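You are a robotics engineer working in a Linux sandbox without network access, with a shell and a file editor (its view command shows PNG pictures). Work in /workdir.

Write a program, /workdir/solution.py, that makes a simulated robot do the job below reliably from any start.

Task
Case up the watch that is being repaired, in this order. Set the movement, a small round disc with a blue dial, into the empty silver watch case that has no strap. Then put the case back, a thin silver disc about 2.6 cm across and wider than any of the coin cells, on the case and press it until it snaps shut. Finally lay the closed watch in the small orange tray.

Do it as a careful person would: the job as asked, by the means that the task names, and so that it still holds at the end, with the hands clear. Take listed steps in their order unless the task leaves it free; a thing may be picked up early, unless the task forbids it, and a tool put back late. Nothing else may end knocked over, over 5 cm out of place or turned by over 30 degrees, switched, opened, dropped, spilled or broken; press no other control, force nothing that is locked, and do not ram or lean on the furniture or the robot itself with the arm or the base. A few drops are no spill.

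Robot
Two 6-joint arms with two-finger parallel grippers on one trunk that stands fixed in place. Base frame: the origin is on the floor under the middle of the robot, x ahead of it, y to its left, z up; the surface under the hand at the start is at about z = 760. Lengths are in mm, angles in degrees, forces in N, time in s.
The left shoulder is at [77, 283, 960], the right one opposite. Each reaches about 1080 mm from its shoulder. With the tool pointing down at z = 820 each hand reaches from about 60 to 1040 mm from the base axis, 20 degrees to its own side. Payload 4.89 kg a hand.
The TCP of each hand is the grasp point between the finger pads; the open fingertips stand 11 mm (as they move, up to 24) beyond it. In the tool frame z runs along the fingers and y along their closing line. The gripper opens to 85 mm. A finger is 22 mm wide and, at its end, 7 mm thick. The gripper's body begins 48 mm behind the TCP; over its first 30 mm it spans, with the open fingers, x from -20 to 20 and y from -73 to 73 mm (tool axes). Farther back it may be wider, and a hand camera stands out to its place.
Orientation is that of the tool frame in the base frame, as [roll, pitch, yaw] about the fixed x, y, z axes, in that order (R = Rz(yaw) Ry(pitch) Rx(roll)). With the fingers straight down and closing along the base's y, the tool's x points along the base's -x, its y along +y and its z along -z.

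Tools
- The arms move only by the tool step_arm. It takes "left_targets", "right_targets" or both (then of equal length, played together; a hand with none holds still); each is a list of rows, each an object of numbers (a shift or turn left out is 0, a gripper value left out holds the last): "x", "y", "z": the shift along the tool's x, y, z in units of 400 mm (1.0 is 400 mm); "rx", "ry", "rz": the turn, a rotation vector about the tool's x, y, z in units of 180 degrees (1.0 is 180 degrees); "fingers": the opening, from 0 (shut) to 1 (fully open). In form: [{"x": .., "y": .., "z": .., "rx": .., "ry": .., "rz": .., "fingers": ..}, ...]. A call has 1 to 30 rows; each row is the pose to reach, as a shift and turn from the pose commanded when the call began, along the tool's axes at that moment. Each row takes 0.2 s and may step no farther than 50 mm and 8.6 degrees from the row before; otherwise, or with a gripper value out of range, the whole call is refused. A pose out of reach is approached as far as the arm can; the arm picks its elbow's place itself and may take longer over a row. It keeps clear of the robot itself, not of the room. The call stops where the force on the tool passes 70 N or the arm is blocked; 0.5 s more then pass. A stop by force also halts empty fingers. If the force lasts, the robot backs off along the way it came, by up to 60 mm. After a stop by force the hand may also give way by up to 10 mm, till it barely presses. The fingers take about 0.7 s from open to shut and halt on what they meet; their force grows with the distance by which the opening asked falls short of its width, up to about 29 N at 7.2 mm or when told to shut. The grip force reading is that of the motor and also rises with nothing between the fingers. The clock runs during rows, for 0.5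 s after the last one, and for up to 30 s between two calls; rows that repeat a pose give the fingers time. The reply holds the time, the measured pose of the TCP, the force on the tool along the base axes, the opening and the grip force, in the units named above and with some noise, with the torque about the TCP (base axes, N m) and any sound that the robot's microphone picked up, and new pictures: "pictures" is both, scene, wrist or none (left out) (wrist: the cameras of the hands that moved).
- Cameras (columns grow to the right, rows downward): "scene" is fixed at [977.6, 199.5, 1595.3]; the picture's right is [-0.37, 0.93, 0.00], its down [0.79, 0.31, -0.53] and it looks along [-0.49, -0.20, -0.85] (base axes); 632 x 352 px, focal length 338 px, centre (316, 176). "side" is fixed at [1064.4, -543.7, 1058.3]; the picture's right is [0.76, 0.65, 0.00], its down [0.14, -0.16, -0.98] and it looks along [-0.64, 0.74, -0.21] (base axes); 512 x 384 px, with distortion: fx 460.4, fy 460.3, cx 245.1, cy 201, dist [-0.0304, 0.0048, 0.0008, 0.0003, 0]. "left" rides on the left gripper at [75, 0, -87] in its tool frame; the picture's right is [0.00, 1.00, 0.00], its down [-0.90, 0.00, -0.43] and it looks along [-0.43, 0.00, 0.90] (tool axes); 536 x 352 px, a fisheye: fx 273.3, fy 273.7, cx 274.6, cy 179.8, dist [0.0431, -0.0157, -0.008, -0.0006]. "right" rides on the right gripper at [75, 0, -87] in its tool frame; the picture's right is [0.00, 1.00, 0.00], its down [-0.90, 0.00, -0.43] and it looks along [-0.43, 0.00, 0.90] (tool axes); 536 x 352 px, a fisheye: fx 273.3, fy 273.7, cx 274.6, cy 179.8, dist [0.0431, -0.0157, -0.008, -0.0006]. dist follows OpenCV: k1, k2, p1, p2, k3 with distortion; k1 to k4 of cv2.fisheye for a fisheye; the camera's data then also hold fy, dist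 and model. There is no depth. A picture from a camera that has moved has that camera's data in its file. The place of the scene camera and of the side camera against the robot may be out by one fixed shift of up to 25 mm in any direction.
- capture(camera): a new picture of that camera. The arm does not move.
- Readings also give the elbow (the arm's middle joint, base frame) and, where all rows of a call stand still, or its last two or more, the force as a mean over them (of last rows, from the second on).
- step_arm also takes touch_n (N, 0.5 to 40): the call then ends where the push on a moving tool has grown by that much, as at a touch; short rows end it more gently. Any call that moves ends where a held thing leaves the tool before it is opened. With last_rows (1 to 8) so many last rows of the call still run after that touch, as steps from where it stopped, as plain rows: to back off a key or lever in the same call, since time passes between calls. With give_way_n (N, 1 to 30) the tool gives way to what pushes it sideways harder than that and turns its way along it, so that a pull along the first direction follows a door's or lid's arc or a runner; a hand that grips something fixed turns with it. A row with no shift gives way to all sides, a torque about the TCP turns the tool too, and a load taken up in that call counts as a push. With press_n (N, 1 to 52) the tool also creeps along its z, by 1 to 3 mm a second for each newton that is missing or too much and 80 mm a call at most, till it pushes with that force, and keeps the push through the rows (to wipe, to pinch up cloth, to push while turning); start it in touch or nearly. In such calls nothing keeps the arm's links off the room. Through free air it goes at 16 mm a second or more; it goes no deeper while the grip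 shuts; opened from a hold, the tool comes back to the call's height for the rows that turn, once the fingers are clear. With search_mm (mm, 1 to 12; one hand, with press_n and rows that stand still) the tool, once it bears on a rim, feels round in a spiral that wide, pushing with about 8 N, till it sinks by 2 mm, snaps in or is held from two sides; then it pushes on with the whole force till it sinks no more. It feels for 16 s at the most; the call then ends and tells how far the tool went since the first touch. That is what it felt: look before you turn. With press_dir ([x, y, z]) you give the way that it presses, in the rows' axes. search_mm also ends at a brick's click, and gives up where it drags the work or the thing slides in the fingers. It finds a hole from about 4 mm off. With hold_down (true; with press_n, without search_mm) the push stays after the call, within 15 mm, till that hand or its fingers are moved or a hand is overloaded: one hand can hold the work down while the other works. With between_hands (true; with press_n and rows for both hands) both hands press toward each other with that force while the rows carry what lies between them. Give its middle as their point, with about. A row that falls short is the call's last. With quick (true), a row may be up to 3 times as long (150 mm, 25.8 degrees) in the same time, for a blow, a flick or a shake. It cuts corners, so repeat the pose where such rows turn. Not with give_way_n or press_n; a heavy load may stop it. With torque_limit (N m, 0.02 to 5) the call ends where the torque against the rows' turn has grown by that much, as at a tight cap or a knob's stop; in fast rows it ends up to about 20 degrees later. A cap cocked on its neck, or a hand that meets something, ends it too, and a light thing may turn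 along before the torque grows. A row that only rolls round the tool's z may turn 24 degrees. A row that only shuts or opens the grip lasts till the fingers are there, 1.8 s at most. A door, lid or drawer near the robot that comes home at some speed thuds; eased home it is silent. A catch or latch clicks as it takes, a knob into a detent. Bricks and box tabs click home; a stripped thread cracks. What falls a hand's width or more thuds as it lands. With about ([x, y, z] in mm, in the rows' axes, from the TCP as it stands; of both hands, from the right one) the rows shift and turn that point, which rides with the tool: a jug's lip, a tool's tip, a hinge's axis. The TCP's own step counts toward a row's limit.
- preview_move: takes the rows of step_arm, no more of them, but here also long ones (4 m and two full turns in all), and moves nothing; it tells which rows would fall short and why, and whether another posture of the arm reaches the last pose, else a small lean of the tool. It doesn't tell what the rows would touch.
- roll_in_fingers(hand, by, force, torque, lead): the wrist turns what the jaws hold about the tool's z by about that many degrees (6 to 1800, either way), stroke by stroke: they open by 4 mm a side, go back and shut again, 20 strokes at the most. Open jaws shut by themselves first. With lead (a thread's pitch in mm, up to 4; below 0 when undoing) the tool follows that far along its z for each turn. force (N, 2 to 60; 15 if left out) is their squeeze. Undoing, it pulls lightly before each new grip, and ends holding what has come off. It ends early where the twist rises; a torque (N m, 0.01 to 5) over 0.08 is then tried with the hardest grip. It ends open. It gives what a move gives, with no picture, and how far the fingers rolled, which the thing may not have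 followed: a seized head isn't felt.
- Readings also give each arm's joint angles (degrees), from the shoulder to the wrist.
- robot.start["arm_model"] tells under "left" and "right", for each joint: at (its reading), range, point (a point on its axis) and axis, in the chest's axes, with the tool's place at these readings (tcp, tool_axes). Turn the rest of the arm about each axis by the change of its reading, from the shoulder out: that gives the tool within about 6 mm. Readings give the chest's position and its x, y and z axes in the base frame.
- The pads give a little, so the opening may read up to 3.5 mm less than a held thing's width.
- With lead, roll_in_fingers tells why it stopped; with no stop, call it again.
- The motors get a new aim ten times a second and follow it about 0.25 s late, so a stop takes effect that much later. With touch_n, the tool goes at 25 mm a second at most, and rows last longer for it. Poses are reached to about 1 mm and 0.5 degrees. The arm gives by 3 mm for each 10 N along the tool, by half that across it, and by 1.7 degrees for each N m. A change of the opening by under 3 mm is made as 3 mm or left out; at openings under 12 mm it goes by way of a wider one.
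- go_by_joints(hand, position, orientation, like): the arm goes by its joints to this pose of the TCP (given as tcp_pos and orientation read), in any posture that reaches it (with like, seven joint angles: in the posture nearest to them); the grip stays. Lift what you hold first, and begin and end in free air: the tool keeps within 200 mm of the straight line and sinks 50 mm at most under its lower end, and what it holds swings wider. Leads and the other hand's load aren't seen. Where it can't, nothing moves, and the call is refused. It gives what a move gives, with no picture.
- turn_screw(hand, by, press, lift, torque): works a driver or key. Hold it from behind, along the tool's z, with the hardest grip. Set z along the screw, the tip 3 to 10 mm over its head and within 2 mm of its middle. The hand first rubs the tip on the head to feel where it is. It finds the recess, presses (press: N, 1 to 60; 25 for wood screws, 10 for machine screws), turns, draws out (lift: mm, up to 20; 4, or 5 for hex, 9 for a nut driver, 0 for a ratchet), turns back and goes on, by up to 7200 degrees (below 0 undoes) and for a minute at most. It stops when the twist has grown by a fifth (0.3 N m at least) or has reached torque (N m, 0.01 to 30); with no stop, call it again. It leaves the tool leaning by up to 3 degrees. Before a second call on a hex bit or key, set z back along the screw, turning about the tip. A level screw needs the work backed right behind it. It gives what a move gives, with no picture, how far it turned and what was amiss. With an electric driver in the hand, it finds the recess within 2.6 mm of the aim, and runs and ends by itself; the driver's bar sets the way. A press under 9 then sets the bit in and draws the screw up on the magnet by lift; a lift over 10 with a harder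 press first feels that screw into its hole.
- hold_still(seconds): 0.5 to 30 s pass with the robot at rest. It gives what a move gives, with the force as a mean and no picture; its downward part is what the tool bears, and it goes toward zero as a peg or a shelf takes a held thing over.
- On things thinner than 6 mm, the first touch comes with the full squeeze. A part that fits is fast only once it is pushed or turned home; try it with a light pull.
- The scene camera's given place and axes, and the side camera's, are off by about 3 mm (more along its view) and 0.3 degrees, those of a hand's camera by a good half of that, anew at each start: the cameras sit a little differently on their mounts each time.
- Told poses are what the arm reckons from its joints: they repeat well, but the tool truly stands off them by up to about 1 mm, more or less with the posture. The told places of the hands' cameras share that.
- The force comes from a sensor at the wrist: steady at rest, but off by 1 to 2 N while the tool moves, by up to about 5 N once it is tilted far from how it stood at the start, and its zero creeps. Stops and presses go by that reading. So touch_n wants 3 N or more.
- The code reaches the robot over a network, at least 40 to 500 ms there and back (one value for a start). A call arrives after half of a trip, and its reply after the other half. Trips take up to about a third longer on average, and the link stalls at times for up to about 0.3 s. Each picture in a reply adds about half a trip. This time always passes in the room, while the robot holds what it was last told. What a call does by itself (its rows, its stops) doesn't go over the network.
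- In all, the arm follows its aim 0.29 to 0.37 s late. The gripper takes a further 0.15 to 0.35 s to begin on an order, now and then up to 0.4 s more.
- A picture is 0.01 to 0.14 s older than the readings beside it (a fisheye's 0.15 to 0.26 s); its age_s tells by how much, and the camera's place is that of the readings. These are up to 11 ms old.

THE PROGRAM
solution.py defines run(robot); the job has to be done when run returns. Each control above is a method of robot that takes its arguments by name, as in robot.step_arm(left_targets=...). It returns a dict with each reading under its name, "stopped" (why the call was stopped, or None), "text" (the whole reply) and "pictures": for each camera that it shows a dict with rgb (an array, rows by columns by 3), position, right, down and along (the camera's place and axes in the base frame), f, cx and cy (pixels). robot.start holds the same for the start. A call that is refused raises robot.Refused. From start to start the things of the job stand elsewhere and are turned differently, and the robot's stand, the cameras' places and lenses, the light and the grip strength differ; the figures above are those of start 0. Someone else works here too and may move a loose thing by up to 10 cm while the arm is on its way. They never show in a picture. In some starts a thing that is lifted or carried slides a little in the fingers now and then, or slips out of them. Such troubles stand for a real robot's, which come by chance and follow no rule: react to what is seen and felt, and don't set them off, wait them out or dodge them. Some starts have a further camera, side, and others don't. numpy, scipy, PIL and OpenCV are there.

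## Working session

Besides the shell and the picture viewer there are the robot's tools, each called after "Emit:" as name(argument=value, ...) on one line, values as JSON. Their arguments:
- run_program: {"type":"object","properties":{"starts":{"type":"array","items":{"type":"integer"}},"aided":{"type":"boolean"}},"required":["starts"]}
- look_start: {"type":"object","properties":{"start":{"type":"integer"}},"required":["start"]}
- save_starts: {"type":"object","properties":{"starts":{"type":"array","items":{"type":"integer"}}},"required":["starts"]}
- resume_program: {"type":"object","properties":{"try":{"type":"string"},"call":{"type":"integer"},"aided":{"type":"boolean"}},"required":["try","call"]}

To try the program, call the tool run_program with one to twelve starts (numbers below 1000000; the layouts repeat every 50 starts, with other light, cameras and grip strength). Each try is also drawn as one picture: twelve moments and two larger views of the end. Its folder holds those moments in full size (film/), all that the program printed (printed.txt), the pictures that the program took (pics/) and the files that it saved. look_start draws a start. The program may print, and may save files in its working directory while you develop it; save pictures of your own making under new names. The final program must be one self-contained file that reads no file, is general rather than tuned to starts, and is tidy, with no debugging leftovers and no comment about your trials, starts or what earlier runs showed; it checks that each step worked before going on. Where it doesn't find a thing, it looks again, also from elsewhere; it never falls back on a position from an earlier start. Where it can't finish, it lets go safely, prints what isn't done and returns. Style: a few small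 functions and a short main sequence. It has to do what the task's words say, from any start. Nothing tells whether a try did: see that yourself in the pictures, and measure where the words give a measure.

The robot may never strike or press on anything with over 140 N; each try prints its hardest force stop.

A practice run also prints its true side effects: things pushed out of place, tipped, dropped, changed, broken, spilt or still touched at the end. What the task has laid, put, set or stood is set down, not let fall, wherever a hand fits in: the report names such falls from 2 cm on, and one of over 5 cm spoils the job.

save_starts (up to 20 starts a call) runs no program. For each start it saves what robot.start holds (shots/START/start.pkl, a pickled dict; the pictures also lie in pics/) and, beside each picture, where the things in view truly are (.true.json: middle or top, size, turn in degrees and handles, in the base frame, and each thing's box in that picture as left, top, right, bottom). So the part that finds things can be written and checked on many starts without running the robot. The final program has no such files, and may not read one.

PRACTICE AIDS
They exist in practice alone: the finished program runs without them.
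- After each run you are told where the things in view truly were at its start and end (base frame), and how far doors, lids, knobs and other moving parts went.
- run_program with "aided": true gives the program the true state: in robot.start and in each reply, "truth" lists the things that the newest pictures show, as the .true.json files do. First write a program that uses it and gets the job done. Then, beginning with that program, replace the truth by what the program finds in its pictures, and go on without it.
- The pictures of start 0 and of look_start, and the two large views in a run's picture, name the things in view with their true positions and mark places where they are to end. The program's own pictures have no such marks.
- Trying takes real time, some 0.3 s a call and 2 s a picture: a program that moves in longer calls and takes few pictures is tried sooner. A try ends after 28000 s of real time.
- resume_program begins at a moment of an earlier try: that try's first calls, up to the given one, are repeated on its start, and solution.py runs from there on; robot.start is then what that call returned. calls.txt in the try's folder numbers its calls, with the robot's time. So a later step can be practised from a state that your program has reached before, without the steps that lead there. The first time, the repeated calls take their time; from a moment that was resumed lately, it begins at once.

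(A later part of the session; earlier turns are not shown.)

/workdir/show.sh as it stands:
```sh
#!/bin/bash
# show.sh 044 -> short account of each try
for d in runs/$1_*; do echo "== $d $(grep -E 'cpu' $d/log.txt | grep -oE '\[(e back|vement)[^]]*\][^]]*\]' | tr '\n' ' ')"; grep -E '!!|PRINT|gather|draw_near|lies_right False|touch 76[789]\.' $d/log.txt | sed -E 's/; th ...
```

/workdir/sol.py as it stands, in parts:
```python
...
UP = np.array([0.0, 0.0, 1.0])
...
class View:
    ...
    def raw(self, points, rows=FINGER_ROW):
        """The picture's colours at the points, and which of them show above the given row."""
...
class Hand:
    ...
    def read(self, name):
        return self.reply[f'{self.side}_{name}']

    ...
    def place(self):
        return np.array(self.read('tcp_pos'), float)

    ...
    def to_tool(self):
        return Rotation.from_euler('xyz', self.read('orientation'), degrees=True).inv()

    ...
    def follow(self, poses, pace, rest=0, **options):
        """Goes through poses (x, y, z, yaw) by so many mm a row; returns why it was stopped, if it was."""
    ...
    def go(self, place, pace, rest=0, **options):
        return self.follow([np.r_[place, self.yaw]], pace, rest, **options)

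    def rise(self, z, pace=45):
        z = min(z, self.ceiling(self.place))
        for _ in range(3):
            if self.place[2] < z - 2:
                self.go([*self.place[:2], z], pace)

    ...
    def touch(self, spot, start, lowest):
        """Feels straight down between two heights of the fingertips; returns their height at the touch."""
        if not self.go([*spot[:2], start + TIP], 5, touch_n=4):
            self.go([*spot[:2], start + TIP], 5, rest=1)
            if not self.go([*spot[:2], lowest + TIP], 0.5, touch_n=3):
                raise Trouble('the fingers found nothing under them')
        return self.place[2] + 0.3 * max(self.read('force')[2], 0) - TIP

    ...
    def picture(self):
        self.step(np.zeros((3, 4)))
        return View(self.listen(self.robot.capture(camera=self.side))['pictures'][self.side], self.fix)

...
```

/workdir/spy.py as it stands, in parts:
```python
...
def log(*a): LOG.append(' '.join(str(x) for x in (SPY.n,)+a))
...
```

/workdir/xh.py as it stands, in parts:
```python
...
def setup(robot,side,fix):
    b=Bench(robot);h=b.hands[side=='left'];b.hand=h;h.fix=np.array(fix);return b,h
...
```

```bash
cd /workdir; ./show.sh 045; echo; grep -vE 'fit_circle' runs/045_start8/log.txt | cut -c1-220 | head -30; echo; grep -E '^(2[4-9][0-9]|3[0-9][0-9]|4[0-3][0-9]) ' runs/045_start14/log.txt | grep -v fit_circle | cut -c1-220; sed -n 262,272p runs/045_start14/calls.txt | cut -c1-400
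```

```text
== runs/045_start12 [e back [290.0, -90.0, 772.0] y78.0 t0] [vement [290.0, -90.0, 769.0] y166.0 t6] 
217 touch 769.14|221 !! None ['heard: snap'] [259.4, 77.8, 791.5] [729.6, -439.6, 1099.5]|229 touch 767.85|266 PRINT The closed watch lies in the tray.|
== runs/045_start14 [vement [730.0, 438.0, 1082.0] y125.0 t6] [e back [730.0, 438.0, 1085.0] y23.0 t0] 
237 touch 768.99|239 !! None ['heard: snap'] [301.3, 214.8, 791.5] [730.0, -440.4, 1100.0]|246 touch 768.00|268 !!  (left hand): the force on the tool passed its limit at 70 N (the readings [] [301.8, 215.2, 784.0] [730.2, -440.3, 1100.0]|268 PRINT Trouble: the left hand was stopped:  (left hand): the force on the tool passed its limit at 70 N (the readings are from after the stop) meas|426 PRINT Trouble: the fingers missed the watch case.|446 PRINT Trouble: the fingers missed the watch case.|466 PRINT Trouble: the fingers missed the watch case.|506 PRINT Trouble: the fingers missed the watch case.|526 PRINT Trouble: the fingers missed the watch case.|546 PRINT Trouble: the fingers missed the watch case.|547 PRINT Not done: laying the watch in the tray.|
== runs/045_start16 [vement [510.0, -271.0, 768.0] y80.0 t5] [e back [510.0, -271.0, 772.0] y60.0 t0] 
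154 draw_near [923.  72.] -> [890.98  84.91] left [890.9  84.7 824.9] [179.9, 0.2, 157.9]|183 touch 767.08|247 touch 769.22|251 !! None ['heard: snap'] [331.2, -4.2, 791.6] [729.3, -439.3, 1099.8]|259 touch 768.09|289 touch 767.42|297 PRINT The closed watch lies in the tray.|
== runs/045_start19 [vement [354.0, 22.0, 769.0] y88.0 t6] [e back [354.0, 22.0, 772.0] y159.0 t0] 
138 !!  (left hand): the held thing left the tool [] [553.0, 70.4, 813.8] [730.9, -437.9, 1100.0]|139 PRINT Trouble: the movement slipped out of the fingers.|202 lies_right False [h case [271.0, 133.0, 763.0] y158.0 t0] [vement [270.0, 132.0, 765.0] y70.0 t8] [e back [365.0, 170.0, 771.0] y90.0 t0]|230 gather movement|290 touch 768.99|295 !! None ['heard: snap'] [271.3, 131.6, 791.4] [730.2, -438.1, 1100.3]|303 touch 768.01|341 PRINT The closed watch lies in the tray.|
== runs/045_start2 [vement [276.0, -192.0, 768.0] y95.0 t5] [e back [276.0, -192.0, 772.0] y150.0 t0] 
220 touch 769.40|222 !! None ['heard: snap'] [277.6, 119.2, 792.0] [729.2, -442.0, 1099.9]|229 touch 768.22|270 PRINT The closed watch lies in the tray.|
== runs/045_start5 [e back [334.0, -159.0, 772.0] y-125.0 t0] [vement [334.0, -159.0, 768.0] y-167.0 t5] 
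219 touch 769.03|223 !! None ['heard: snap'] [473.6, 160.7, 791.7] [729.2, -439.9, 1100.7]|226 !! None ['heard: pop'] [471.8, 161.5, 797.8] [730.1, -439.9, 1099.9]|231 touch 769.00|236 !! None ['heard: snap'] [474.6, 160.3, 791.2] [728.8, -440.1, 1100.5]|244 touch 767.71|283 PRINT The closed watch lies in the tray.|
== runs/045_start6 [e back [364.0, 9.0, 772.0] y146.0 t0] [vement [364.0, 9.0, 769.0] y-151.0 t6] 
168 touch 767.01|231 touch 769.53|235 !! None ['heard: snap'] [364.8, 166.9, 791.8] [729.3, -440.3, 1102.2]|243 touch 768.19|279 PRINT The closed watch lies in the tray.|
== runs/045_start8 [e back [365.0, 270.0, 771.0] y90.0 t0] [vement [815.0, 142.0, 762.0] y-133.0 t0] 
159 PRINT Trouble: the left hand cannot get there.|171 PRINT Trouble: the left hand cannot get there.|183 PRINT Trouble: the left hand cannot get there.|195 PRINT Trouble: the left hand cannot get there.|207 PRINT Trouble: the left hand cannot get there.|219 PRINT Trouble: the left hand cannot get there.|231 PRINT Trouble: the left hand cannot get there.|231 PRINT Not done: setting the movement into the case, putting the back on, pressing it shut, laying the watch in the tray.|

87 candidates movement 26 [[815.0, 142.0]]
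87 candidates watch case 26 [[307.0, 290.0], [823.0, -318.0]]
111 fit_camera [-0.03  0.04 -0.03 -0.51  1.2  -2.78]
137 fit_camera [-0.24  0.27 -0.26 -0.35 -0.28  1.63]
142 recognise watch case [305.94 290.81 765.5 ] [h case [306.0, 291.0, 763.0] y178.0 t0]
146 recognise watch case [305.54 290.62 765.5 ] [h case [306.0, 291.0, 763.0] y178.0 t0]
146 inspect_disc right watch case guess [307. 290.] axis,yaw (-2, np.int64(0)) hand [346.  290.8 810.3] [179.8, 0.0, -179.7]
152 recognise movement [816.27 142.08 763.  ] [vement [815.0, 142.0, 762.0] y-133.0 t0]
156 recognise movement [816.19 142.02 763.  ] [vement [815.0, 142.0, 762.0] y-133.0 t0]
156 inspect_disc left movement guess [815. 142.] axis,yaw (-62, np.int64(-60)) hand [ 731.9  438.  1097.7] [179.9, -0.3, 179.7]
159 PRINT Trouble: the left hand cannot get there.
164 recognise movement [816.02 142.39 763.  ] [vement [815.0, 142.0, 762.0] y-133.0 t0]
168 recognise movement [815.98 142.31 763.  ] [vement [815.0, 142.0, 762.0] y-133.0 t0]
168 inspect_disc left movement guess [816.19 142.02] axis,yaw (66, np.int64(-60)) hand [ 734.   430.7 1097.7] [-179.9, 0.4, 178.5]
171 PRINT Trouble: the left hand cannot get there.
176 recognise movement [815.87 142.16 763.  ] [vement [815.0, 142.0, 762.0] y-133.0 t0]
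180 recognise movement [815.83 142.38 763.  ] [vement [815.0, 142.0, 762.0] y-133.0 t0]
180 inspect_disc left movement guess [815.98 142.31] axis,yaw (-12, np.int64(-50)) hand [ 734.   430.7 1097.7] [-179.9, 0.4, 178.5]
183 PRINT Trouble: the left hand cannot get there.
188 recognise movement [815.96 142.21 763.  ] [vement [815.0, 142.0, 762.0] y-133.0 t0]
192 recognise movement [815.92 142.16 763.  ] [vement [815.0, 142.0, 762.0] y-133.0 t0]
192 inspect_disc left movement guess [815.83 142.38] axis,yaw (66, np.int64(-50)) hand [ 734.   430.7 1097.7] [-179.9, 0.4, 178.5]
195 PRINT Trouble: the left hand cannot get there.
200 recognise movement [816.03 142.27 763.  ] [vement [815.0, 142.0, 762.0] y-133.0 t0]
204 recognise movement [815.98 142.46 763.  ] [vement [815.0, 142.0, 762.0] y-133.0 t0]
204 inspect_disc left movement guess [815.92 142.16] axis,yaw (-16, np.int64(-60)) hand [ 734.   430.7 1097.7] [-179.9, 0.4, 178.5]
207 PRINT Trouble: the left hand cannot get there.
212 recognise movement [815.85 142.29 763.  ] [vement [815.0, 142.0, 762.0] y-133.0 t0]
216 recognise movement [815.85 142.25 763.  ] [vement [815.0, 142.0, 762.0] y-133.0 t0]
216 inspect_disc left movement guess [815.98 142.46] axis,yaw (66, np.int64(-50)) hand [ 734.   430.7 1097.7] [-179.9, 0.4, 178.5]

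240 step press {'press_n': 38} [-3.8, 2.4, 37.7] [301.8 214.6 791.4]
246 touch 768.00 at [301.1 215.5 792. ] off [ 0.03 -0.04]
247 candidates orange tray 26 [[408.0, -77.0]]
252 inspect_tray (array([408.89, -74.7 ]), 176.18592071533203, np.int64(-5)) [s tray [409.0, -75.0, 763.0] y90.0 tNone]
252 tray_holds_watch False
257 recognise watch case [302.33 215.08 766.  ] [h case [302.0, 214.0, 763.0] y-136.0 t0]
261 recognise watch case [301.99 215.26 766.  ] [h case [302.0, 214.0, 763.0] y-136.0 t0]
261 inspect_disc left watch case guess [301.07 215.54] axis,yaw (46, np.int64(45)) hand [330.9 243.4 809.9] [-180.0, 0.2, -134.7]
267 touch 758.81 at [301.5 215.7 782.9] off [-0.58  0.36]
268 !! stopped in row 1 (left hand): the force on the tool passed its limit at 70 N (the readings [] [301.8, 215.2, 784.0] [730.2, -440.3, 1100.0]
268 PRINT Trouble: the left hand was stopped: stopped in row 1 (left hand): the force on the tool passed its limit at 70 N (the readings are from after the stop); the commanded pose is now the measured one.
275 inspect_tray (array([408.97, -75.59]), 175.60128784179688, np.int64(-5)) [s tray [409.0, -75.0, 763.0] y90.0 tNone]
275 tray_holds_watch False
280 recognise watch case None [h case [323.0, 236.0, 811.0] y-136.0 t0]
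280 inspect_disc left watch case guess [302.08 215.34] axis,yaw None hand [323.8 236.4 830.7] [179.8, -0.1, -135.1]
296 candidates watch case 5 [[416.0, 222.0]]
300 recognise watch case None [h case [436.0, 243.0, 810.0] y-135.0 t0]
300 inspect_disc left watch case guess [416. 222.] axis,yaw None hand [437.  243.  830.4] [179.9, -0.1, -134.8]
386 candidates watch case 26 [[848.0, -259.0], [821.0, 390.0], [804.0, -336.0]]
412 fit_camera [ 0.15  0.25  0.01 -1.47 -1.04  3.74]
417 recognise watch case [ 843.63 -251.9   766.  ] [h case [730.0, 438.0, 1082.0] y179.0 t0]
421 recognise watch case [ 844.22 -255.52  766.  ] [h case [730.0, 438.0, 1082.0] y179.0 t0]
421 inspect_disc right watch case guess [ 848. -259.] axis,yaw (-46, np.int64(-50)) hand [ 869.2 -283.7  893.7] [-180.0, -0.1, 129.8]
425 touch 834.33 at [ 845.4 -255.8  858.3] off [ 0.55 -0.41]
426 PRINT Trouble: the fingers missed the watch case.
432 inspect_tray (array([408.87, -75.8 ]), 176.42366790771484, np.int64(-5)) [s tray [409.0, -75.0, 763.0] y90.0 tNone]
432 tray_holds_watch False
437 recognise watch case [ 844.59 -255.49  766.  ] [h case [730.0, 438.0, 1082.0] y179.0 t0]
262 365.8 s step_arm
263 366.8 s step_arm
264 367.7 s step_arm
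265 369.0 s step_arm
266 370.1 s step_arm
267 375.6 s step_arm
268 378.1 s step_arm
269 381.0 s step_arm
270 382.7 s step_arm
271 384.3 s step_arm
272 386.4 s step_arm
```

View /workdir/runs/045_start8/film.png

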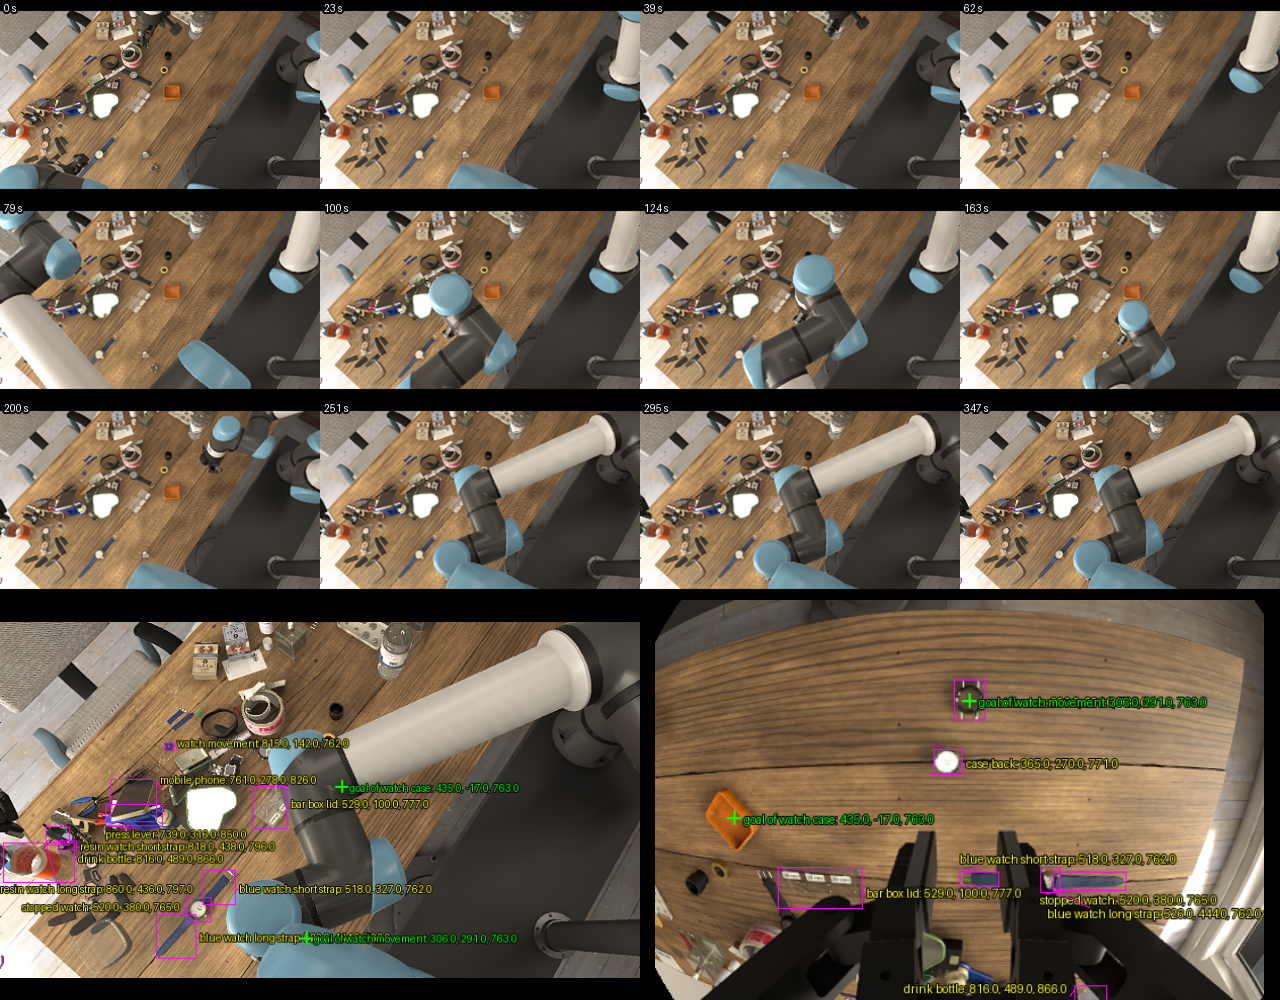

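```bash
cd /workdir; sed -n 140,160p runs/045_start8/calls.txt; cat xh.py; cat t19.py
```

```text
140 231.4 s step_arm
141 233.0 s step_arm
142 233.3 s capture
143 234.8 s step_arm
144 236.7 s step_arm
145 238.3 s step_arm
146 238.6 s capture
147 240.6 s step_arm
148 241.9 s step_arm
149 243.2 s step_arm
150 244.5 s step_arm
151 246.2 s step_arm
152 246.5 s capture
153 248.2 s step_arm
154 249.4 s step_arm
155 251.0 s step_arm
156 251.4 s capture
157 252.8 s step_arm
158 254.0 s step_arm
159 255.2 s step_arm
160 257.2 s step_arm


# ---- experiment helpers
def setup(robot,side,fix):
    b=Bench(robot);h=b.hands[side=='left'];b.hand=h;h.fix=np.array(fix);return b,h
def true(n):
    t=SPY.T[n];return np.array(t.get('centre',t.get('top')),float)
def raw(h,rows,**o):
    h.reply=h.robot.step_arm(**{h.side+'_targets':rows},**o);return h.reply['stopped']
import sys,pickle,glob,cv2,numpy as np,time,json
import sol
from sol import *
np.set_printoptions(precision=2,suppress=True,linewidth=200)
def sets():
    for d in sorted(glob.glob('runs/022_*')):
        o=pickle.load(open(f'{d}/out.pkl','rb'));yield d,[o['svright'],o['svleft']],o['T']
    for d in sorted(glob.glob('runs/02[34]_*')):
        K=pickle.load(open(f'{d}/keep.pkl','rb'));yield d,[[p for n,p,T in K[:13]],[p for n,p,T in K[13:26]]],K[25][2]
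class R: start={}
def bench_of(sw):
    b=Bench(R);sw=[[View(p,np.zeros(6)) for p in s] for s in sw];b.views=sum(sw,[]);b.obstacles=np.vstack([find_obstacles(sw),low_things(b.views)]);return b
def at(T,n): t=T[n];return np.array(t.get('centre',t.get('top')),float)
if __name__=='__main__':
  ims=[]
  for d,sw,T in sets():
    b=bench_of(sw);out=d[5:]
    for part,n in((MOVEMENT,'watch movement'),(BACK,'case back'),(EMPTY_CASE,'watch case')):
        plane,col=mosaic(b.views,part.heights[0])
        top=max(l for l in np.arange(0.3,1,0.02) if any(gap(c,at(T,n))<12 for c in discs(plane,col,part,l)) or l<0.31)
        out+=f' {part.name} {top:.2f} n={len(discs(plane,col,part,part.likeness))}'
    h=b.hands[1];m,c,t=at(T,'watch movement'),at(T,'watch case'),at(T,'orange parts tray')
    im=np.uint8(np.clip(mosaic(b.views,763)[1][...,::-1],0,255)).copy()
    for p in b.obstacles[b.obstacles[:,2]==770]: cv2.circle(im,(int(p[1]+520),int(p[0]-220)),1,(0,255,0),-1)
    for A,B in((m,c),(c,t)):
        h.reply={'left_tcp_pos':[*A[:2],800],'left_orientation':[180,0,180]};h.load=MOVEMENT
        ya,yb=b.best_yaw(A),b.best_yaw(B);h.reply['left_orientation'][2]=180+ya
        t0=time.time();P=b.route(h,np.r_[B[:2],yb]);t0=time.time()-t0
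        H=np.array([b.safe_height(p) for p in P])-TIP-TABLE
        out+=f' | yaw {ya} {yb} max {H.max():.0f} mean {H.mean():.0f} len {gap(P[1:],P[:-1]).sum():.0f} {t0:.1f}s'
        for p,z in zip(P,H): cv2.circle(im,(int(p[1]+520),int(p[0]-220)),int(z/4),(0,0,255) if z>40 else (0,255,255),2)
    print(out,flush=True);ims.append(cv2.resize(im,None,fx=.6,fy=.6,interpolation=cv2.INTER_AREA))
  cv2.imwrite('v/a.png',np.vstack([np.hstack(ims[i:i+3]) for i in (10,13,16)]))
```

```bash
cd /workdir; cat t30.py; python3 t30.py | cut -c1-200
```

```text
import glob,json,numpy as np
def truth(s):
    T={}
    for f in glob.glob(f'shots/{s}/pics/*.true.json'):
        for t in json.load(open(f))['things']: T[t['name']]=t
    return T
if __name__=='__main__':
  for s in range(40):
    T=truth(s);g=lambda n:np.array(T[n].get('centre',T[n].get('top'))[:2]) if n in T else np.array([np.nan]*2)
    m,c,b,t=g('watch movement'),g('watch case'),g('case back'),g('orange parts tray')
    print(s,m,c,b,t,'tray: L %.0f R %.0f  back-case %.0f back-tray %.0f'%(np.hypot(*(t-[60,420])),np.hypot(*(t-[60,-420])),np.hypot(*(b-c)),np.hypot(*(b-t))))
0 [867. 109.] [ 454. -134.] [nan nan] [457. -41.] tray: L 608 R 549  back-case nan back-tray nan
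1 [817. 109.] [382. 306.] [nan nan] [ 380. -202.] tray: L 699 R 387  back-case nan back-tray nan
2 [817. 109.] [276. 120.] [nan nan] [ 277. -192.] tray: L 649 R 315  back-case nan back-tray nan
3 [817.  59.] [433. -77.] [365. 170.] [413.  24.] tray: L 530 R 567  back-case 256 back-tray 154
4 [817. 159.] [455. 264.] [nan nan] [320. -75.] tray: L 559 R 432  back-case nan back-tray nan
5 [817.  59.] [472. 164.] [nan nan] [ 332. -158.] tray: L 639 R 378  back-case nan back-tray nan
6 [812.  82.] [444. 218.] [nan nan] [364.  12.] tray: L 509 R 528  back-case nan back-tray nan
7 [817. 109.] [420. -80.] [nan nan] [ 423. -180.] tray: L 701 R 435  back-case nan back-tray nan
8 [815. 142.] [306. 291.] [nan nan] [435. -17.] tray: L 576 R 550  back-case nan back-tray nan
9 [817. 109.] [279.  83.] [nan nan] [393. 102.] tray: L 460 R 619  back-case nan back-tray nan
10 [817. 159.] [316. 132.] [nan nan] [ 423. -282.] tray: L 790 R 388  back-case nan back-tray nan
11 [867. 109.] [325.  81.] [nan nan] [ 412. -345.] tray: L 842 R 360  back-case nan back-tray nan
12 [817.  59.] [259.  79.] [nan nan] [293. -89.] tray: L 560 R 405  back-case nan back-tray nan
13 [815. -28.] [ 298. -105.] [nan nan] [ 413. -178.] tray: L 694 R 428  back-case nan back-tray nan
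14 [867. 109.] [364. 146.] [415. 220.] [409. -75.] tray: L 606 R 491  back-case 90 back-tray 295
15 [863.  48.] [452.  81.] [415. 170.] [ 439. -326.] tray: L 837 R 390  back-case 96 back-tray 497
16 [862.  35.] [330.  -2.] [nan nan] [ 511. -266.] tray: L 821 R 477  back-case nan back-tray nan
17 [867.  28.] [ 418. -108.] [nan nan] [ 445. -390.] tray: L 897 R 386  back-case nan back-tray nan
18 [809.   5.] [468. 172.] [nan nan] [ 443. -286.] tray: L 803 R 406  back-case nan back-tray nan
19 [817.  59.] [271. 133.] [nan nan] [355.  23.] tray: L 495 R 532  back-case nan back-tray nan
20 [645. 268.] [279.  62.] [365. 220.] [ 389. -378.] tray: L 863 R 332  back-case 180 back-tray 598
21 [819.  52.] [ 312. -142.] [nan nan] [ 402. -120.] tray: L 639 R 455  back-case nan back-tray nan
22 [817.   9.] [385. 227.] [nan nan] [ 293. -142.] tray: L 608 R 363  back-case nan back-tray nan
23 [803. 109.] [428. 128.] [nan nan] [348. -33.] tray: L 537 R 482  back-case nan back-tray nan
24 [817. 109.] [429. 144.] [nan nan] [450. -95.] tray: L 646 R 508  back-case nan back-tray nan
25 [812.  52.] [269.  59.] [nan nan] [387.  31.] tray: L 508 R 557  back-case nan back-tray nan
26 [806.   3.] [341. 214.] [nan nan] [ 424. -360.] tray: L 861 R 369  back-case nan back-tray nan
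27 [805.  84.] [283.  37.] [nan nan] [396.  49.] tray: L 501 R 577  back-case nan back-tray nan
28 [867.  59.] [498. 233.] [nan nan] [ 362. -286.] tray: L 768 R 330  back-case nan back-tray nan
29 [817.  59.] [370. -90.] [nan nan] [ 421. -164.] tray: L 687 R 443  back-case nan back-tray nan
30 [808.  77.] [437. 115.] [nan nan] [ 302. -118.] tray: L 590 R 387  back-case nan back-tray nan
31 [867. 109.] [469. 133.] [nan nan] [346.  -9.] tray: L 516 R 501  back-case nan back-tray nan
32 [801. 127.] [289. 251.] [nan nan] [ 310. -296.] tray: L 758 R 279  back-case nan back-tray nan
33 [817. 159.] [431. 119.] [nan nan] [273.  20.] tray: L 453 R 489  back-case nan back-tray nan
34 [861.  88.] [352. -50.] [415. 220.] [429.  17.] tray: L 546 R 572  back-case 277 back-tray 203
35 [867. 159.] [361.  28.] [nan nan] [ 460. -254.] tray: L 784 R 433  back-case nan back-tray nan
36 [811.  32.] [378. -54.] [nan nan] [ 419. -279.] tray: L 786 R 386  back-case nan back-tray nan
37 [817. 109.] [270.  98.] [nan nan] [ 249. -200.] tray: L 648 R 290  back-case nan back-tray nan
38 [817.  59.] [392. -59.] [nan nan] [ 421. -334.] tray: L 836 R 371  back-case nan back-tray nan
39 [817.  59.] [296.  14.] [nan nan] [409. -70.] tray: L 602 R 494  back-case nan back-tray nan
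```

```bash
cd /workdir; cat > x12.py <<'E'

def _run(robot):
    b,h=setup(robot,'left',[0]*6)
    log('start',h.place,h.read('force'),h.read('width'))
    for i in range(4):
        s=raw(h,[dict(fingers=22.5/85)]);log('grip',s,h.place,h.read('force'),h.read('width'),h.read('grasp_force'))
        s=raw(h,[dict(fingers=36/85)]);log('open',s,h.place,h.read('force'),h.read('width'))
        h.go(h.place+8*UP,3)
        g=h.touch([302,215.2],769,755);log(h.read('force'))
    for i in range(3):
        h.go(h.place+1.2*UP,1,rest=1);log('lifted',h.place,h.read('force'))
        s=raw(h,[dict(fingers=22.5/85)]);log('grip',s,h.place,h.read('force'),h.read('width'),h.read('grasp_force'))
        s=raw(h,[dict(fingers=36/85)]);log('open',s,h.place,h.read('force'),h.read('width'))
        h.go(h.place+8*UP,3)
        g=h.touch([302,215.2],769,755);log(h.read('force'))
E
cat sol.py spy.py xh.py x12.py > solution.py
```

```text
(no output)
```

Emit:
resume_program(try="045_start14", call=267, aided=true)

```text
start 14: the program ran to its end; ended at 462 s after 45 calls; force stops 1, the hardest at 70 N; side effects: none; picture: runs/046_start14/film.png
truly, at the start (base frame, mm): watch movement middle [867.0, 109.0, 762.0], turned 90.0 degrees; watch case well top [364.0, 146.0, 763.0], turned 140.0 degrees; watch case middle [364.0, 146.0, 763.0], turned -142.0 degrees; orange parts tray top [409.0, -75.0, 763.0], turned 90.0 degrees; lid middle [565.0, -375.0, 970.0], turned 90.0 degrees; eyeglass loupe middle [600.0, -200.0, 776.0], turned 90.0 degrees; movement holder middle [575.0, -135.0, 765.0], turned 90.0 degrees; stopped watch middle [570.0, 330.0, 765.0], turned 176.0 degrees; blue watch short strap middle [568.0, 277.0, 762.0], turned to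 -0.0 degrees (shut -100.0, open 35.0); water bottle middle [565.0, -375.0, 866.0], turned 90.0 degrees; blue watch long strap middle [576.0, 394.0, 762.0], turned to -0.1 degrees (shut -100.0, open 35.0); case back middle [415.0, 220.0, 771.0], turned 90.0 degrees; black watch short strap middle [617.0, -42.0, 762.0], turned to 0.6 degrees (shut -100.0, open 35.0); black cap middle [415.0, 220.0, 765.0], turned 90.0 degrees; parts tray middle [409.0, -75.0, 769.0], turned 86.0 degrees; tape roll middle [733.0, -98.0, 784.0], turned 90.0 degrees
truly, at the end (base frame, mm): watch movement middle [301.0, 215.0, 765.0], turned 171.0 degrees; watch case well top [301.0, 215.0, 763.0], turned 147.0 degrees; watch case middle [301.0, 215.0, 763.0], turned -135.0 degrees; orange parts tray top [409.0, -75.0, 763.0], turned 90.0 degrees; case back middle [301.0, 215.0, 768.0], turned 68.0 degrees; black cap middle [415.0, 220.0, 765.0], turned 90.0 degrees; lid middle [565.0, -375.0, 970.0], turned 90.0 degrees; blue watch short strap middle [568.0, 277.0, 762.0], turned to -0.0 degrees (shut -100.0, open 35.0); small spray bottle trigger middle [823.0, -648.0, 940.0], turned to -0.0 degrees (shut 0.0, open 20.0); stopped watch middle [570.0, 330.0, 765.0], turned 176.0 degrees; water bottle middle [565.0, -375.0, 866.0], turned 90.0 degrees; parts tray middle [409.0, -75.0, 769.0], turned 86.0 degrees; lid middle [867.0, -284.0, 860.0], turned 170.0 degrees; spring bar box middle [578.0, 50.0, 768.0], turned 90.0 degrees; bar box lid middle [579.0, 50.0, 777.0], turned to -0.0 degrees (shut 0.0, open 170.0); tester arm middle [597.0, -535.0, 819.0], turned to -0.0 degrees (shut 0.0, open 36.0)
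truly, parts that move: blue watch short strap turns from -100 (shut) to 35 (open) degrees: -0 at the start, -0 to -0 on the way, -0 at the end; blue watch long strap turns from -100 (shut) to 35 (open) degrees: -0.1 at the start, -0.1 to -0.1 on the way, -0.1 at the end; black watch short strap turns from -100 (shut) to 35 (open) degrees: 0.6 at the start, 0.6 to 0.6 on the way, 0.6 at the end; press lever turns from -59 (shut) to 7 (open) degrees: 0 at the start, 0 to 0 on the way, 0 at the end; cell box lid turns from 0 (shut) to 150 (open) degrees: -0 at the start, -0 to -0 on the way, -0 at the end; bar box lid turns from 0 (shut) to 170 (open) degrees: -0 at the start, -0 to -0 on the way, -0 at the end; resin watch short strap turns from -10 (shut) to 80 (open) degrees: 0 at the start, 0 to 0 on the way, 0 at the end; mint pack lid turns from 0 (shut) to 130 (open) degrees: -0 at the start, -0 to -0 on the way, -0 at the end
```

```bash
cd /workdir; cut -c1-200 runs/046_start14/log.txt; grep -E ' (touch|pick) ' runs/04[45]*/log.txt | grep -B1 'pick' | grep -E 'watch case|touch' | cut -c1-150 | grep -B1 'watch case' | grep -v '^--'
```

```text
0 start [301.6 215.5 783. ] [0.0, 0.9, 0.7] 35.9
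1 grip None [301.6 215.5 783.5] [3.1, -0.2, 3.1] 27.4 17.4
2 open None [301.5 215.5 782.7] [-0.2, 0.8, 0.5] 36.6
6 touch 758.54 at [301.7 215.3 782.6] off [-0.3  0.1]
6 [0.0, 0.0, 0.8]
7 grip None [302.  215.4 784.2] [1.3, 0.3, 1.4] 27.4 17.2
8 open None [301.6 215.2 782.8] [0.1, 0.4, 0.6] 36.6
12 touch 758.84 at [302.  215.1 782.9] off [ 0.  -0.1]
12 [0.0, 0.1, 0.8]
13 !! stopped in row 1 (left hand): the force on the tool passed its limit at 70 N (the readings [] [302.3, 214.6, 784.4] [730.4, -440.5, 1099.9]
13 grip stopped in row 1 (left hand): the force on the tool passed its limit at 70 N (the readings are from after the stop); the commanded pose is now the measured one [302.3 214.6 784.4] [1.3, 0.2, 1
14 open None [301.8 214.7 784.2] [-0.2, 1.0, 0.4] 36.6
18 touch 758.64 at [301.9 214.7 782.7] off [-0.1 -0.5]
18 [0.1, 0.3, 0.8]
19 grip None [302.3 215.3 783.7] [-1.2, 0.5, 4.0] 26.6 16.9
20 open None [302.2 215.1 782.7] [-0.4, 0.5, 0.3] 36.3
24 touch 758.66 at [301.7 215.4 782.6] off [-0.3  0.2]
24 [0.0, 0.7, 1.2]
25 lifted [301.6 215.3 783.9] [-0.2, 0.6, 0.6]
26 grip None [301.6 215.3 783.9] [-0.4, 0.8, 0.7] 26.6 17.2
27 open None [301.6 215.3 783.8] [-0.2, 0.8, 0.7] 36.3
31 touch 758.73 at [301.4 215.1 782.7] off [-0.6 -0.1]
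31 [-0.1, 0.6, 1.1]
32 lifted [301.5 215.2 783.8] [-0.3, 0.2, 0.8]
33 grip None [301.5 215.2 783.7] [-0.2, 0.3, 1.0] 26.6 17.3
34 open None [301.5 215.2 783.7] [-0.5, 0.4, 1.1] 36.3
38 touch 758.86 at [301.5 215.4 782.8] off [-0.5  0.2]
38 [0.3, 0.4, 1.2]
39 lifted [301.7 215.1 783.8] [0.1, 0.5, 0.6]
40 grip None [301.6 215.1 783.7] [-0.3, 0.1, 0.6] 26.6 16.9
41 open None [301.6 215.1 783.7] [-0.1, 0.3, 0.3] 36.3
45 touch 758.52 at [301.5 216.  782.7] off [-0.5  0.8]
45 [-0.1, 0.7, 0.4]
45 cpu 0 [s tray [409.0, -75.0, 763.0] y90.0 tNone] [e back [301.0, 215.0, 768.0] y68.0 t0] [vement [301.0, 215.0, 765.0] y171.0 t6] [h case [301.0, 215.0, 763.0] y-135.0 t0]
runs/044_start10/log.txt:400 touch 759.17 at [317.2 128.7 783.2] off [-0.33 -0.17]
runs/044_start10/log.txt:402 pick watch case w27.3 hang 18.5
runs/044_start10/log.txt:445 touch 759.10 at [367.3  39.4 783.4] off [ 0.5  -0.01]
runs/044_start10/log.txt:447 pick watch case w26.9 hang 18.6
runs/044_start13/log.txt:294 touch 758.78 at [ 297.3 -102.7  782.9] off [-0.03 -0.03]
runs/044_start13/log.txt:296 pick watch case w27.3 hang 18.2
runs/044_start26/log.txt:279 touch 759.19 at [338.4 214.2 783.1] off [0.3  0.09]
runs/044_start26/log.txt:281 pick watch case w27.4 hang 18.5
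runs/044_start35/log.txt:295 touch 758.75 at [362.4  28.1 782.9] off [ 0.1  -0.16]
runs/044_start35/log.txt:297 pick watch case w26.9 hang 18.3
runs/044_start70/log.txt:255 touch 758.84 at [281.6  59.3 782.9] off [ 0.22 -0.41]
runs/044_start70/log.txt:257 pick watch case w26.7 hang 18.3
runs/044_start76/log.txt:308 touch 759.00 at [339.3 213.6 783. ] off [-0.11  0.1 ]
runs/044_start76/log.txt:310 pick watch case w27.3 hang 18.3
runs/045_start12/log.txt:248 touch 758.89 at [259.   78.8 783.1] off [0.06 0.3 ]
runs/045_start12/log.txt:250 pick watch case w27.2 hang 17.8
runs/045_start16/log.txt:279 touch 758.89 at [331.1  -2.8 783.1] off [-0.4   0.95]
runs/045_start16/log.txt:281 pick watch case w27.3 hang 17.7
runs/045_start19/log.txt:323 touch 758.90 at [271.9 132.8 782.9] off [ 0.73 -0.19]
runs/045_start19/log.txt:325 pick watch case w27.1 hang 17.7
runs/045_start2/log.txt:250 touch 759.10 at [276.6 118.4 783.4] off [-0.11 -0.51]
runs/045_start2/log.txt:252 pick watch case w27.2 hang 18.1
runs/045_start5/log.txt:265 touch 758.95 at [474.6 161.8 783.1] off [0.51 0.24]
runs/045_start5/log.txt:267 pick watch case w27.3 hang 17.6
runs/045_start6/log.txt:261 touch 758.90 at [364.1 168.2 783.2] off [-0.32  0.08]
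runs/045_start6/log.txt:263 pick watch case w27.1 hang 18.0
```

```bash
cd /workdir; cat x11.py | head -40; cat > x13.py <<'E'

def prev(h,pts):
    rows=[dict(zip('xyz',h.to_tool.apply(np.array(p,float)-h.place)/400)) for p in pts]
    return h.robot.preview_move(**{h.side+'_targets':rows})
def _run(robot):
    b,h=setup(robot,'right',[0]*6)
    log('start',h.place,b.hands[1].place,b.hands[1].read('elbow'))
    log(prev(h,[[346,290,z] for z in range(820,1120,20)])['text'][:1500])
    log(prev(h,[[346,290,900],[400,200,900],[500,0,900]])['text'][:800])
    h.rise(1100);log('risen',h.place,h.reply['text'][:600])
    h.follow([[400,200,h.place[2],0]],45);log('moved',h.place,h.reply['text'][:600])
E
cat sol.py spy.py xh.py x13.py > solution.py
```

```text
def _run(robot):
    b=Bench(robot);R,L=b.hands
    for h in b.hands: h.rise(TRAVEL+40);h.grip(30)
    def ok(h,p,yaw):
        d=np.r_[p,yaw]-np.r_[h.place,h.yaw]
        row=dict(zip(('x','y','z','rz'),np.r_[h.to_tool.apply(d[:3])/400,-d[3]/180]))
        return 'every row' in robot.preview_move(**{h.side+'_targets':[row]})['text']
    def least(h,base,bear,z,yaw):
        lo,hi=150,342
        for _ in range(5):
            m=(lo+hi)/2
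            if ok(h,[*(base+m*heading(bear)),z],yaw): hi=m
            else: lo=m
        return int(hi)
    for work,idle in((L,R),(R,L)):
        idle.follow([[730,440*idle.sign,1100,0]],45);work.follow([[450,0,1100,0]],45)
        for z in(785,910,1060):
            for bear in(-10,-40):
                log(work.side,z,bear,'own',[least(work,work.base,bear*work.sign,z,y) for y in(-90,0,90)],'other',[least(work,idle.base,bear*idle.sign,z,y) for y in(-90,0,90)])
    # what a real move into the zone reports
    R.follow([[330,-300,1060,0]],45);s=R.go([240,-360,1060],45,rest=2,touch_n=10);log(s,R.place,R.read('orientation'),R.reply['text'][:300])
```

Emit:
resume_program(try="045_start8", call=146, aided=true)

```text
start 8: the program ran to its end; ended at 243 s after 4 calls; force stops 0; side effects: none; picture: runs/047_start8/film.png
truly, at the start (base frame, mm): watch movement middle [815.0, 142.0, 762.0], turned -133.0 degrees; watch case well top [306.0, 291.0, 763.0], turned 100.0 degrees; watch case middle [306.0, 291.0, 763.0], turned 178.0 degrees; orange parts tray top [435.0, -17.0, 763.0], turned 42.0 degrees; blue watch long strap middle [526.0, 444.0, 762.0], turned to -0.1 degrees (shut -100.0, open 35.0); stopped watch middle [520.0, 380.0, 765.0], turned 176.0 degrees; lid middle [622.0, 538.0, 801.0], turned 76.0 degrees; lid middle [515.0, -325.0, 970.0], turned 90.0 degrees; blue watch short strap middle [518.0, 327.0, 762.0], turned to -0.0 degrees (shut -100.0, open 35.0); clear tub middle [622.0, 538.0, 781.0], turned 76.0 degrees; eyeglass loupe middle [550.0, -150.0, 776.0], turned 90.0 degrees; movement holder middle [525.0, -85.0, 765.0], turned 90.0 degrees; tape roll middle [683.0, -48.0, 784.0], turned 90.0 degrees;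 black watch short strap middle [567.0, 8.0, 762.0], turned to 0.6 degrees (shut -100.0, open 35.0); leather strap middle [655.0, 462.0, 762.0], turned 158.0 degrees; display stand middle [697.0, -75.0, 794.0], turned 52.0 degrees
truly, at the end (base frame, mm): watch movement middle [815.0, 142.0, 762.0], turned -133.0 degrees; watch case well top [306.0, 291.0, 763.0], turned 100.0 degrees; watch case middle [306.0, 291.0, 763.0], turned 178.0 degrees; orange parts tray top [435.0, -17.0, 763.0], turned 42.0 degrees; lid middle [816.0, 489.0, 968.0], turned 70.0 degrees; case back middle [365.0, 270.0, 771.0], turned 90.0 degrees; bar box lid middle [529.0, 100.0, 777.0], turned to -0.0 degrees (shut 0.0, open 170.0); spring bar box middle [528.0, 100.0, 768.0], turned 90.0 degrees; drink bottle middle [816.0, 489.0, 866.0], turned 70.0 degrees; blue watch short strap middle [518.0, 327.0, 762.0], turned to -0.0 degrees (shut -100.0, open 35.0); press lever middle [739.0, 316.0, 850.0], turned to 0.0 degrees (shut -59.0, open 7.0); stopped watch middle [520.0, 380.0, 765.0], turned 176.0 degrees; parts tray middle [435.0, -17.0, 769.0], turned 38.0 degrees; heart mirror middle [646.0, 201.0, 773.0], turned 90.0 degrees; black watch head middle [635.0, 156.0, 766.0], turned 120.0 degrees; resin watch short strap middle [818.0, 438.0, 796.0], turned to 0.0 degrees (shut -10.0, open 80.0)
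truly, parts that move: blue watch long strap turns from -100 (shut) to 35 (open) degrees: -0.1 at the start, -0.1 to -0.1 on the way, -0.1 at the end; blue watch short strap turns from -100 (shut) to 35 (open) degrees: -0 at the start, -0 to -0 on the way, -0 at the end; black watch short strap turns from -100 (shut) to 35 (open) degrees: 0.6 at the start, 0.6 to 0.6 on the way, 0.6 at the end; bar box lid turns from 0 (shut) to 170 (open) degrees: -0 at the start, -0 to -0 on the way, -0 at the end; press lever turns from -59 (shut) to 7 (open) degrees: 0 at the start, 0 to 0 on the way, 0 at the end; resin watch short strap turns from -10 (shut) to 80 (open) degrees: 0 at the start, 0 to 0 on the way, 0 at the end; mint pack lid turns from 0 (shut) to 130 (open) degrees: -0 at the start, -0 to -0 on the way, -0 at the end; clove pack lid turns from 0 (shut) to 130 (open) degrees: 0 at the start, 0 to 0 on the way, 0 at the end
```

```bash
cd /workdir; cut -c1-900 runs/047_start8/log.txt; grep -n 'other' runs/043*/log.txt | cut -c1-120
```

```text
0 start [345.9 290.9 810.5] [ 731.5  438.7 1098.9] [224.9, 450.8, 1351.1]
1 right hand would fall short: row 9, 10, 11, 12, 13, 14, 15 (row 9: the arm would meet the other arm; short by 7.0 mm and 0.0 degrees; no clear posture reaches the last pose from here; it does with the tool turned by [11.0, 11.0, 0.0] degrees about the base axes)
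2 every row is in reach
3 risen [346.1 291.  966.7] time_s: 241.3
left_tcp_pos: [731.5, 438.7, 1098.9]
left_orientation: [179.9, -0.3, 179.7]
left_force: [0.6, 0.4, 0.0]
left_wrist_torque: [-0.05, 0.09, -0.02]
left_width: 26.0
left_grasp_force: 0.0
left_joint angles: [-13.1, 23.2, 0.0, 68.2, 91.1, 90.1, -13.4]
left_elbow: [224.9, 450.8, 1351.1]
right_tcp_pos: [346.1, 291.0, 966.7]
right_orientation: [179.8, 0.0, -179.7]
right_force: [-0.2, 0.2, -0.8]
right_wrist_torque: [-0.04, -0.02, -0.03]
right_width: 26.0
right_grasp_force: 0.2
right_joint angles: [58.0, 39.4, 0.0, 62.3, 101.9, 89.9, 57.7]
right_elbow: [197.2, -187.1, 1288.0]
right joints a
4 moved [399.8 200.5 967.2] time_s: 243.0
left_tcp_pos: [731.6, 438.5, 1098.8]
left_orientation: [179.9, -0.3, 179.7]
left_force: [0.5, 0.6, 0.2]
left_wrist_torque: [-0.08, 0.07, -0.02]
left_width: 26.0
left_grasp_force: 0.0
left_joint angles: [-13.1, 23.2, 0.0, 68.2, 91.1, 90.1, -13.4]
left_elbow: [224.9, 450.8, 1351.1]
right_tcp_pos: [399.8, 200.5, 967.2]
right_orientation: [179.9, 0.2, 179.8]
right_force: [-0.4, -0.4, -0.4]
right_wrist_torque: [0.02, -0.04, -0.02]
right_width: 26.0
right_grasp_force: 0.0
right_joint angles: [50.4, 31.1, 0.0, 76.0, 107.2, 90.1, 50.6]
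right_elbow: [193.8, -247.1, 1323.8]
right joints al
4 cpu 0 [e back [365.0, 270.0, 771.0] y90.0 t0] [h case [306.0, 291.0, 763.0] y178.0 t0] [s tray [435.0, -17.0, 763.0] y42.0 tNone] [vement [815.0, 142.0, 762.0] y-133.0 t0]
1:36 left 785 -10 own [270, 270, 270] other [222, 222, 222]
2:66 left 785 -40 own [270, 270, 270] other [228, 240, 228]
3:96 left 910 -10 own [198, 204, 198] other [258, 258, 258]
4:126 left 910 -40 own [204, 216, 204] other [258, 288, 258]
5:156 left 1060 -10 own [186, 186, 186] other [342, 342, 342]
6:186 left 1060 -40 own [156, 156, 156] other [342, 342, 342]
7:218 right 785 -10 own [270, 270, 270] other [222, 222, 222]
8:248 right 785 -40 own [270, 270, 270] other [228, 240, 228]
9:278 right 910 -10 own [198, 204, 198] other [258, 258, 258]
10:308 right 910 -40 own [204, 216, 204] other [258, 288, 258]
11:338 right 1060 -10 own [186, 186, 186] other [342, 342, 342]
12:368 right 1060 -40 own [156, 156, 156] other [342, 342, 342]
```

```bash
cd /workdir; cat > x13.py <<'E'

def ok(h,p):
    rows=[dict(zip('xyz',h.to_tool.apply(np.array(p,float)-h.place)/400))]
    return 'every row' in h.robot.preview_move(**{h.side+'_targets':rows})['text']
def top(h,x,y):
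    lo,hi=780,1164
    for _ in range(5):
        m=(lo+hi)/2
        if ok(h,[x,y,m]): lo=m
        else: hi=m
    return int(lo)
def _run(robot):
    b,h=setup(robot,'right',[0]*6);L=b.hands[1]
    h.go([346,290,900],45);h.go([450,50,900],45)
    for park in ([730,440,1100],[620,600,1200]):
        L.go([*L.place[:2],park[2]],45);L.go(park,45);log('park',L.place,L.read('elbow'))
        for y in (150,220,290,360):
            log(y,[top(h,x,y) for x in (260,320,400,500,600)])
    log(L.picture() and 0)
E
cat sol.py spy.py xh.py x13.py > solution.py
```

```text
(no output)
```

Emit:
resume_program(try="045_start8", call=146, aided=true)

```text
start 8: the program ran to its end; ended at 321 s after 208 calls; force stops 0; side effects: none; picture: runs/048_start8/film.png
truly, at the start (base frame, mm): watch movement middle [815.0, 142.0, 762.0], turned -133.0 degrees; watch case well top [306.0, 291.0, 763.0], turned 100.0 degrees; watch case middle [306.0, 291.0, 763.0], turned 178.0 degrees; orange parts tray top [435.0, -17.0, 763.0], turned 42.0 degrees; blue watch long strap middle [526.0, 444.0, 762.0], turned to -0.1 degrees (shut -100.0, open 35.0); stopped watch middle [520.0, 380.0, 765.0], turned 176.0 degrees; lid middle [622.0, 538.0, 801.0], turned 76.0 degrees; lid middle [515.0, -325.0, 970.0], turned 90.0 degrees; blue watch short strap middle [518.0, 327.0, 762.0], turned to -0.0 degrees (shut -100.0, open 35.0); clear tub middle [622.0, 538.0, 781.0], turned 76.0 degrees; eyeglass loupe middle [550.0, -150.0, 776.0], turned 90.0 degrees; movement holder middle [525.0, -85.0, 765.0], turned 90.0 degrees; tape roll middle [683.0, -48.0, 784.0], turned 90.0 degrees; black watch short strap middle [567.0, 8.0, 762.0], turned to 0.6 degrees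 (shut -100.0, open 35.0); leather strap middle [655.0, 462.0, 762.0], turned 158.0 degrees; display stand middle [697.0, -75.0, 794.0], turned 52.0 degrees
truly, at the end (base frame, mm): watch movement middle [815.0, 142.0, 762.0], turned -133.0 degrees; watch case well top [306.0, 291.0, 763.0], turned 100.0 degrees; watch case middle [306.0, 291.0, 763.0], turned 178.0 degrees; orange parts tray top [435.0, -17.0, 763.0], turned 42.0 degrees; parts tray middle [435.0, -17.0, 769.0], turned 38.0 degrees; bar box lid middle [529.0, 100.0, 777.0], turned to -0.0 degrees (shut 0.0, open 170.0); spring bar box middle [528.0, 100.0, 768.0], turned 90.0 degrees; black watch short strap middle [567.0, 8.0, 762.0], turned to 0.6 degrees (shut -100.0, open 35.0); movement holder middle [525.0, -85.0, 765.0], turned 90.0 degrees; black chronograph middle [624.0, 19.0, 766.0], turned 99.0 degrees; black watch head middle [635.0, 156.0, 766.0], turned 120.0 degrees; bracelet watch middle [670.0, 115.0, 773.0], turned 28.0 degrees; eyeglass loupe middle [550.0, -150.0, 776.0], turned 90.0 degrees; strap buckle middle [666.0, 80.0, 764.0], turned 100.0 degrees; case back middle [365.0, 270.0, 771.0], turned 90.0 degrees; heart mirror middle [646.0, 201.0, 773.0], turned 90.0 degrees
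truly, parts that move: blue watch long strap turns from -100 (shut) to 35 (open) degrees: -0.1 at the start, -0.1 to -0.1 on the way, -0.1 at the end; blue watch short strap turns from -100 (shut) to 35 (open) degrees: -0 at the start, -0 to -0 on the way, -0 at the end; black watch short strap turns from -100 (shut) to 35 (open) degrees: 0.6 at the start, 0.6 to 0.6 on the way, 0.6 at the end; bar box lid turns from 0 (shut) to 170 (open) degrees: -0 at the start, -0 to -0 on the way, -0 at the end; press lever turns from -59 (shut) to 7 (open) degrees: 0 at the start, 0 to 0 on the way, 0 at the end; cell box lid turns from 0 (shut) to 150 (open) degrees: -0 at the start, -0 to -0 on the way, -0 at the end; resin watch short strap turns from -10 (shut) to 80 (open) degrees: 0 at the start, 0 to 0 on the way, 0 at the end
```

```bash
cd /workdir; cut -c1-200 runs/048_start8/log.txt
```

```text
4 park [ 730.3  439.8 1099.8] [224.0, 451.1, 1350.9]
29 150 [1152, 1152, 1152, 1152, 1152]
54 220 [876, 984, 1152, 1152, 1092]
79 290 [804, 948, 1152, 1092, 960]
104 360 [780, 948, 1008, 948, 780]
106 park [ 620.   599.6 1199.6] [137.0, 457.9, 1375.9]
131 150 [1152, 1152, 1152, 1152, 1152]
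156 220 [1020, 1152, 1152, 1152, 1092]
181 290 [780, 1008, 1152, 1092, 960]
206 360 [780, 1008, 1068, 948, 780]
208 0
208 cpu 0 [e back [365.0, 270.0, 771.0] y90.0 t0] [h case [306.0, 291.0, 763.0] y178.0 t0] [s tray [435.0, -17.0, 763.0] y42.0 tNone] [vement [815.0, 142.0, 762.0] y-133.0 t0]
```

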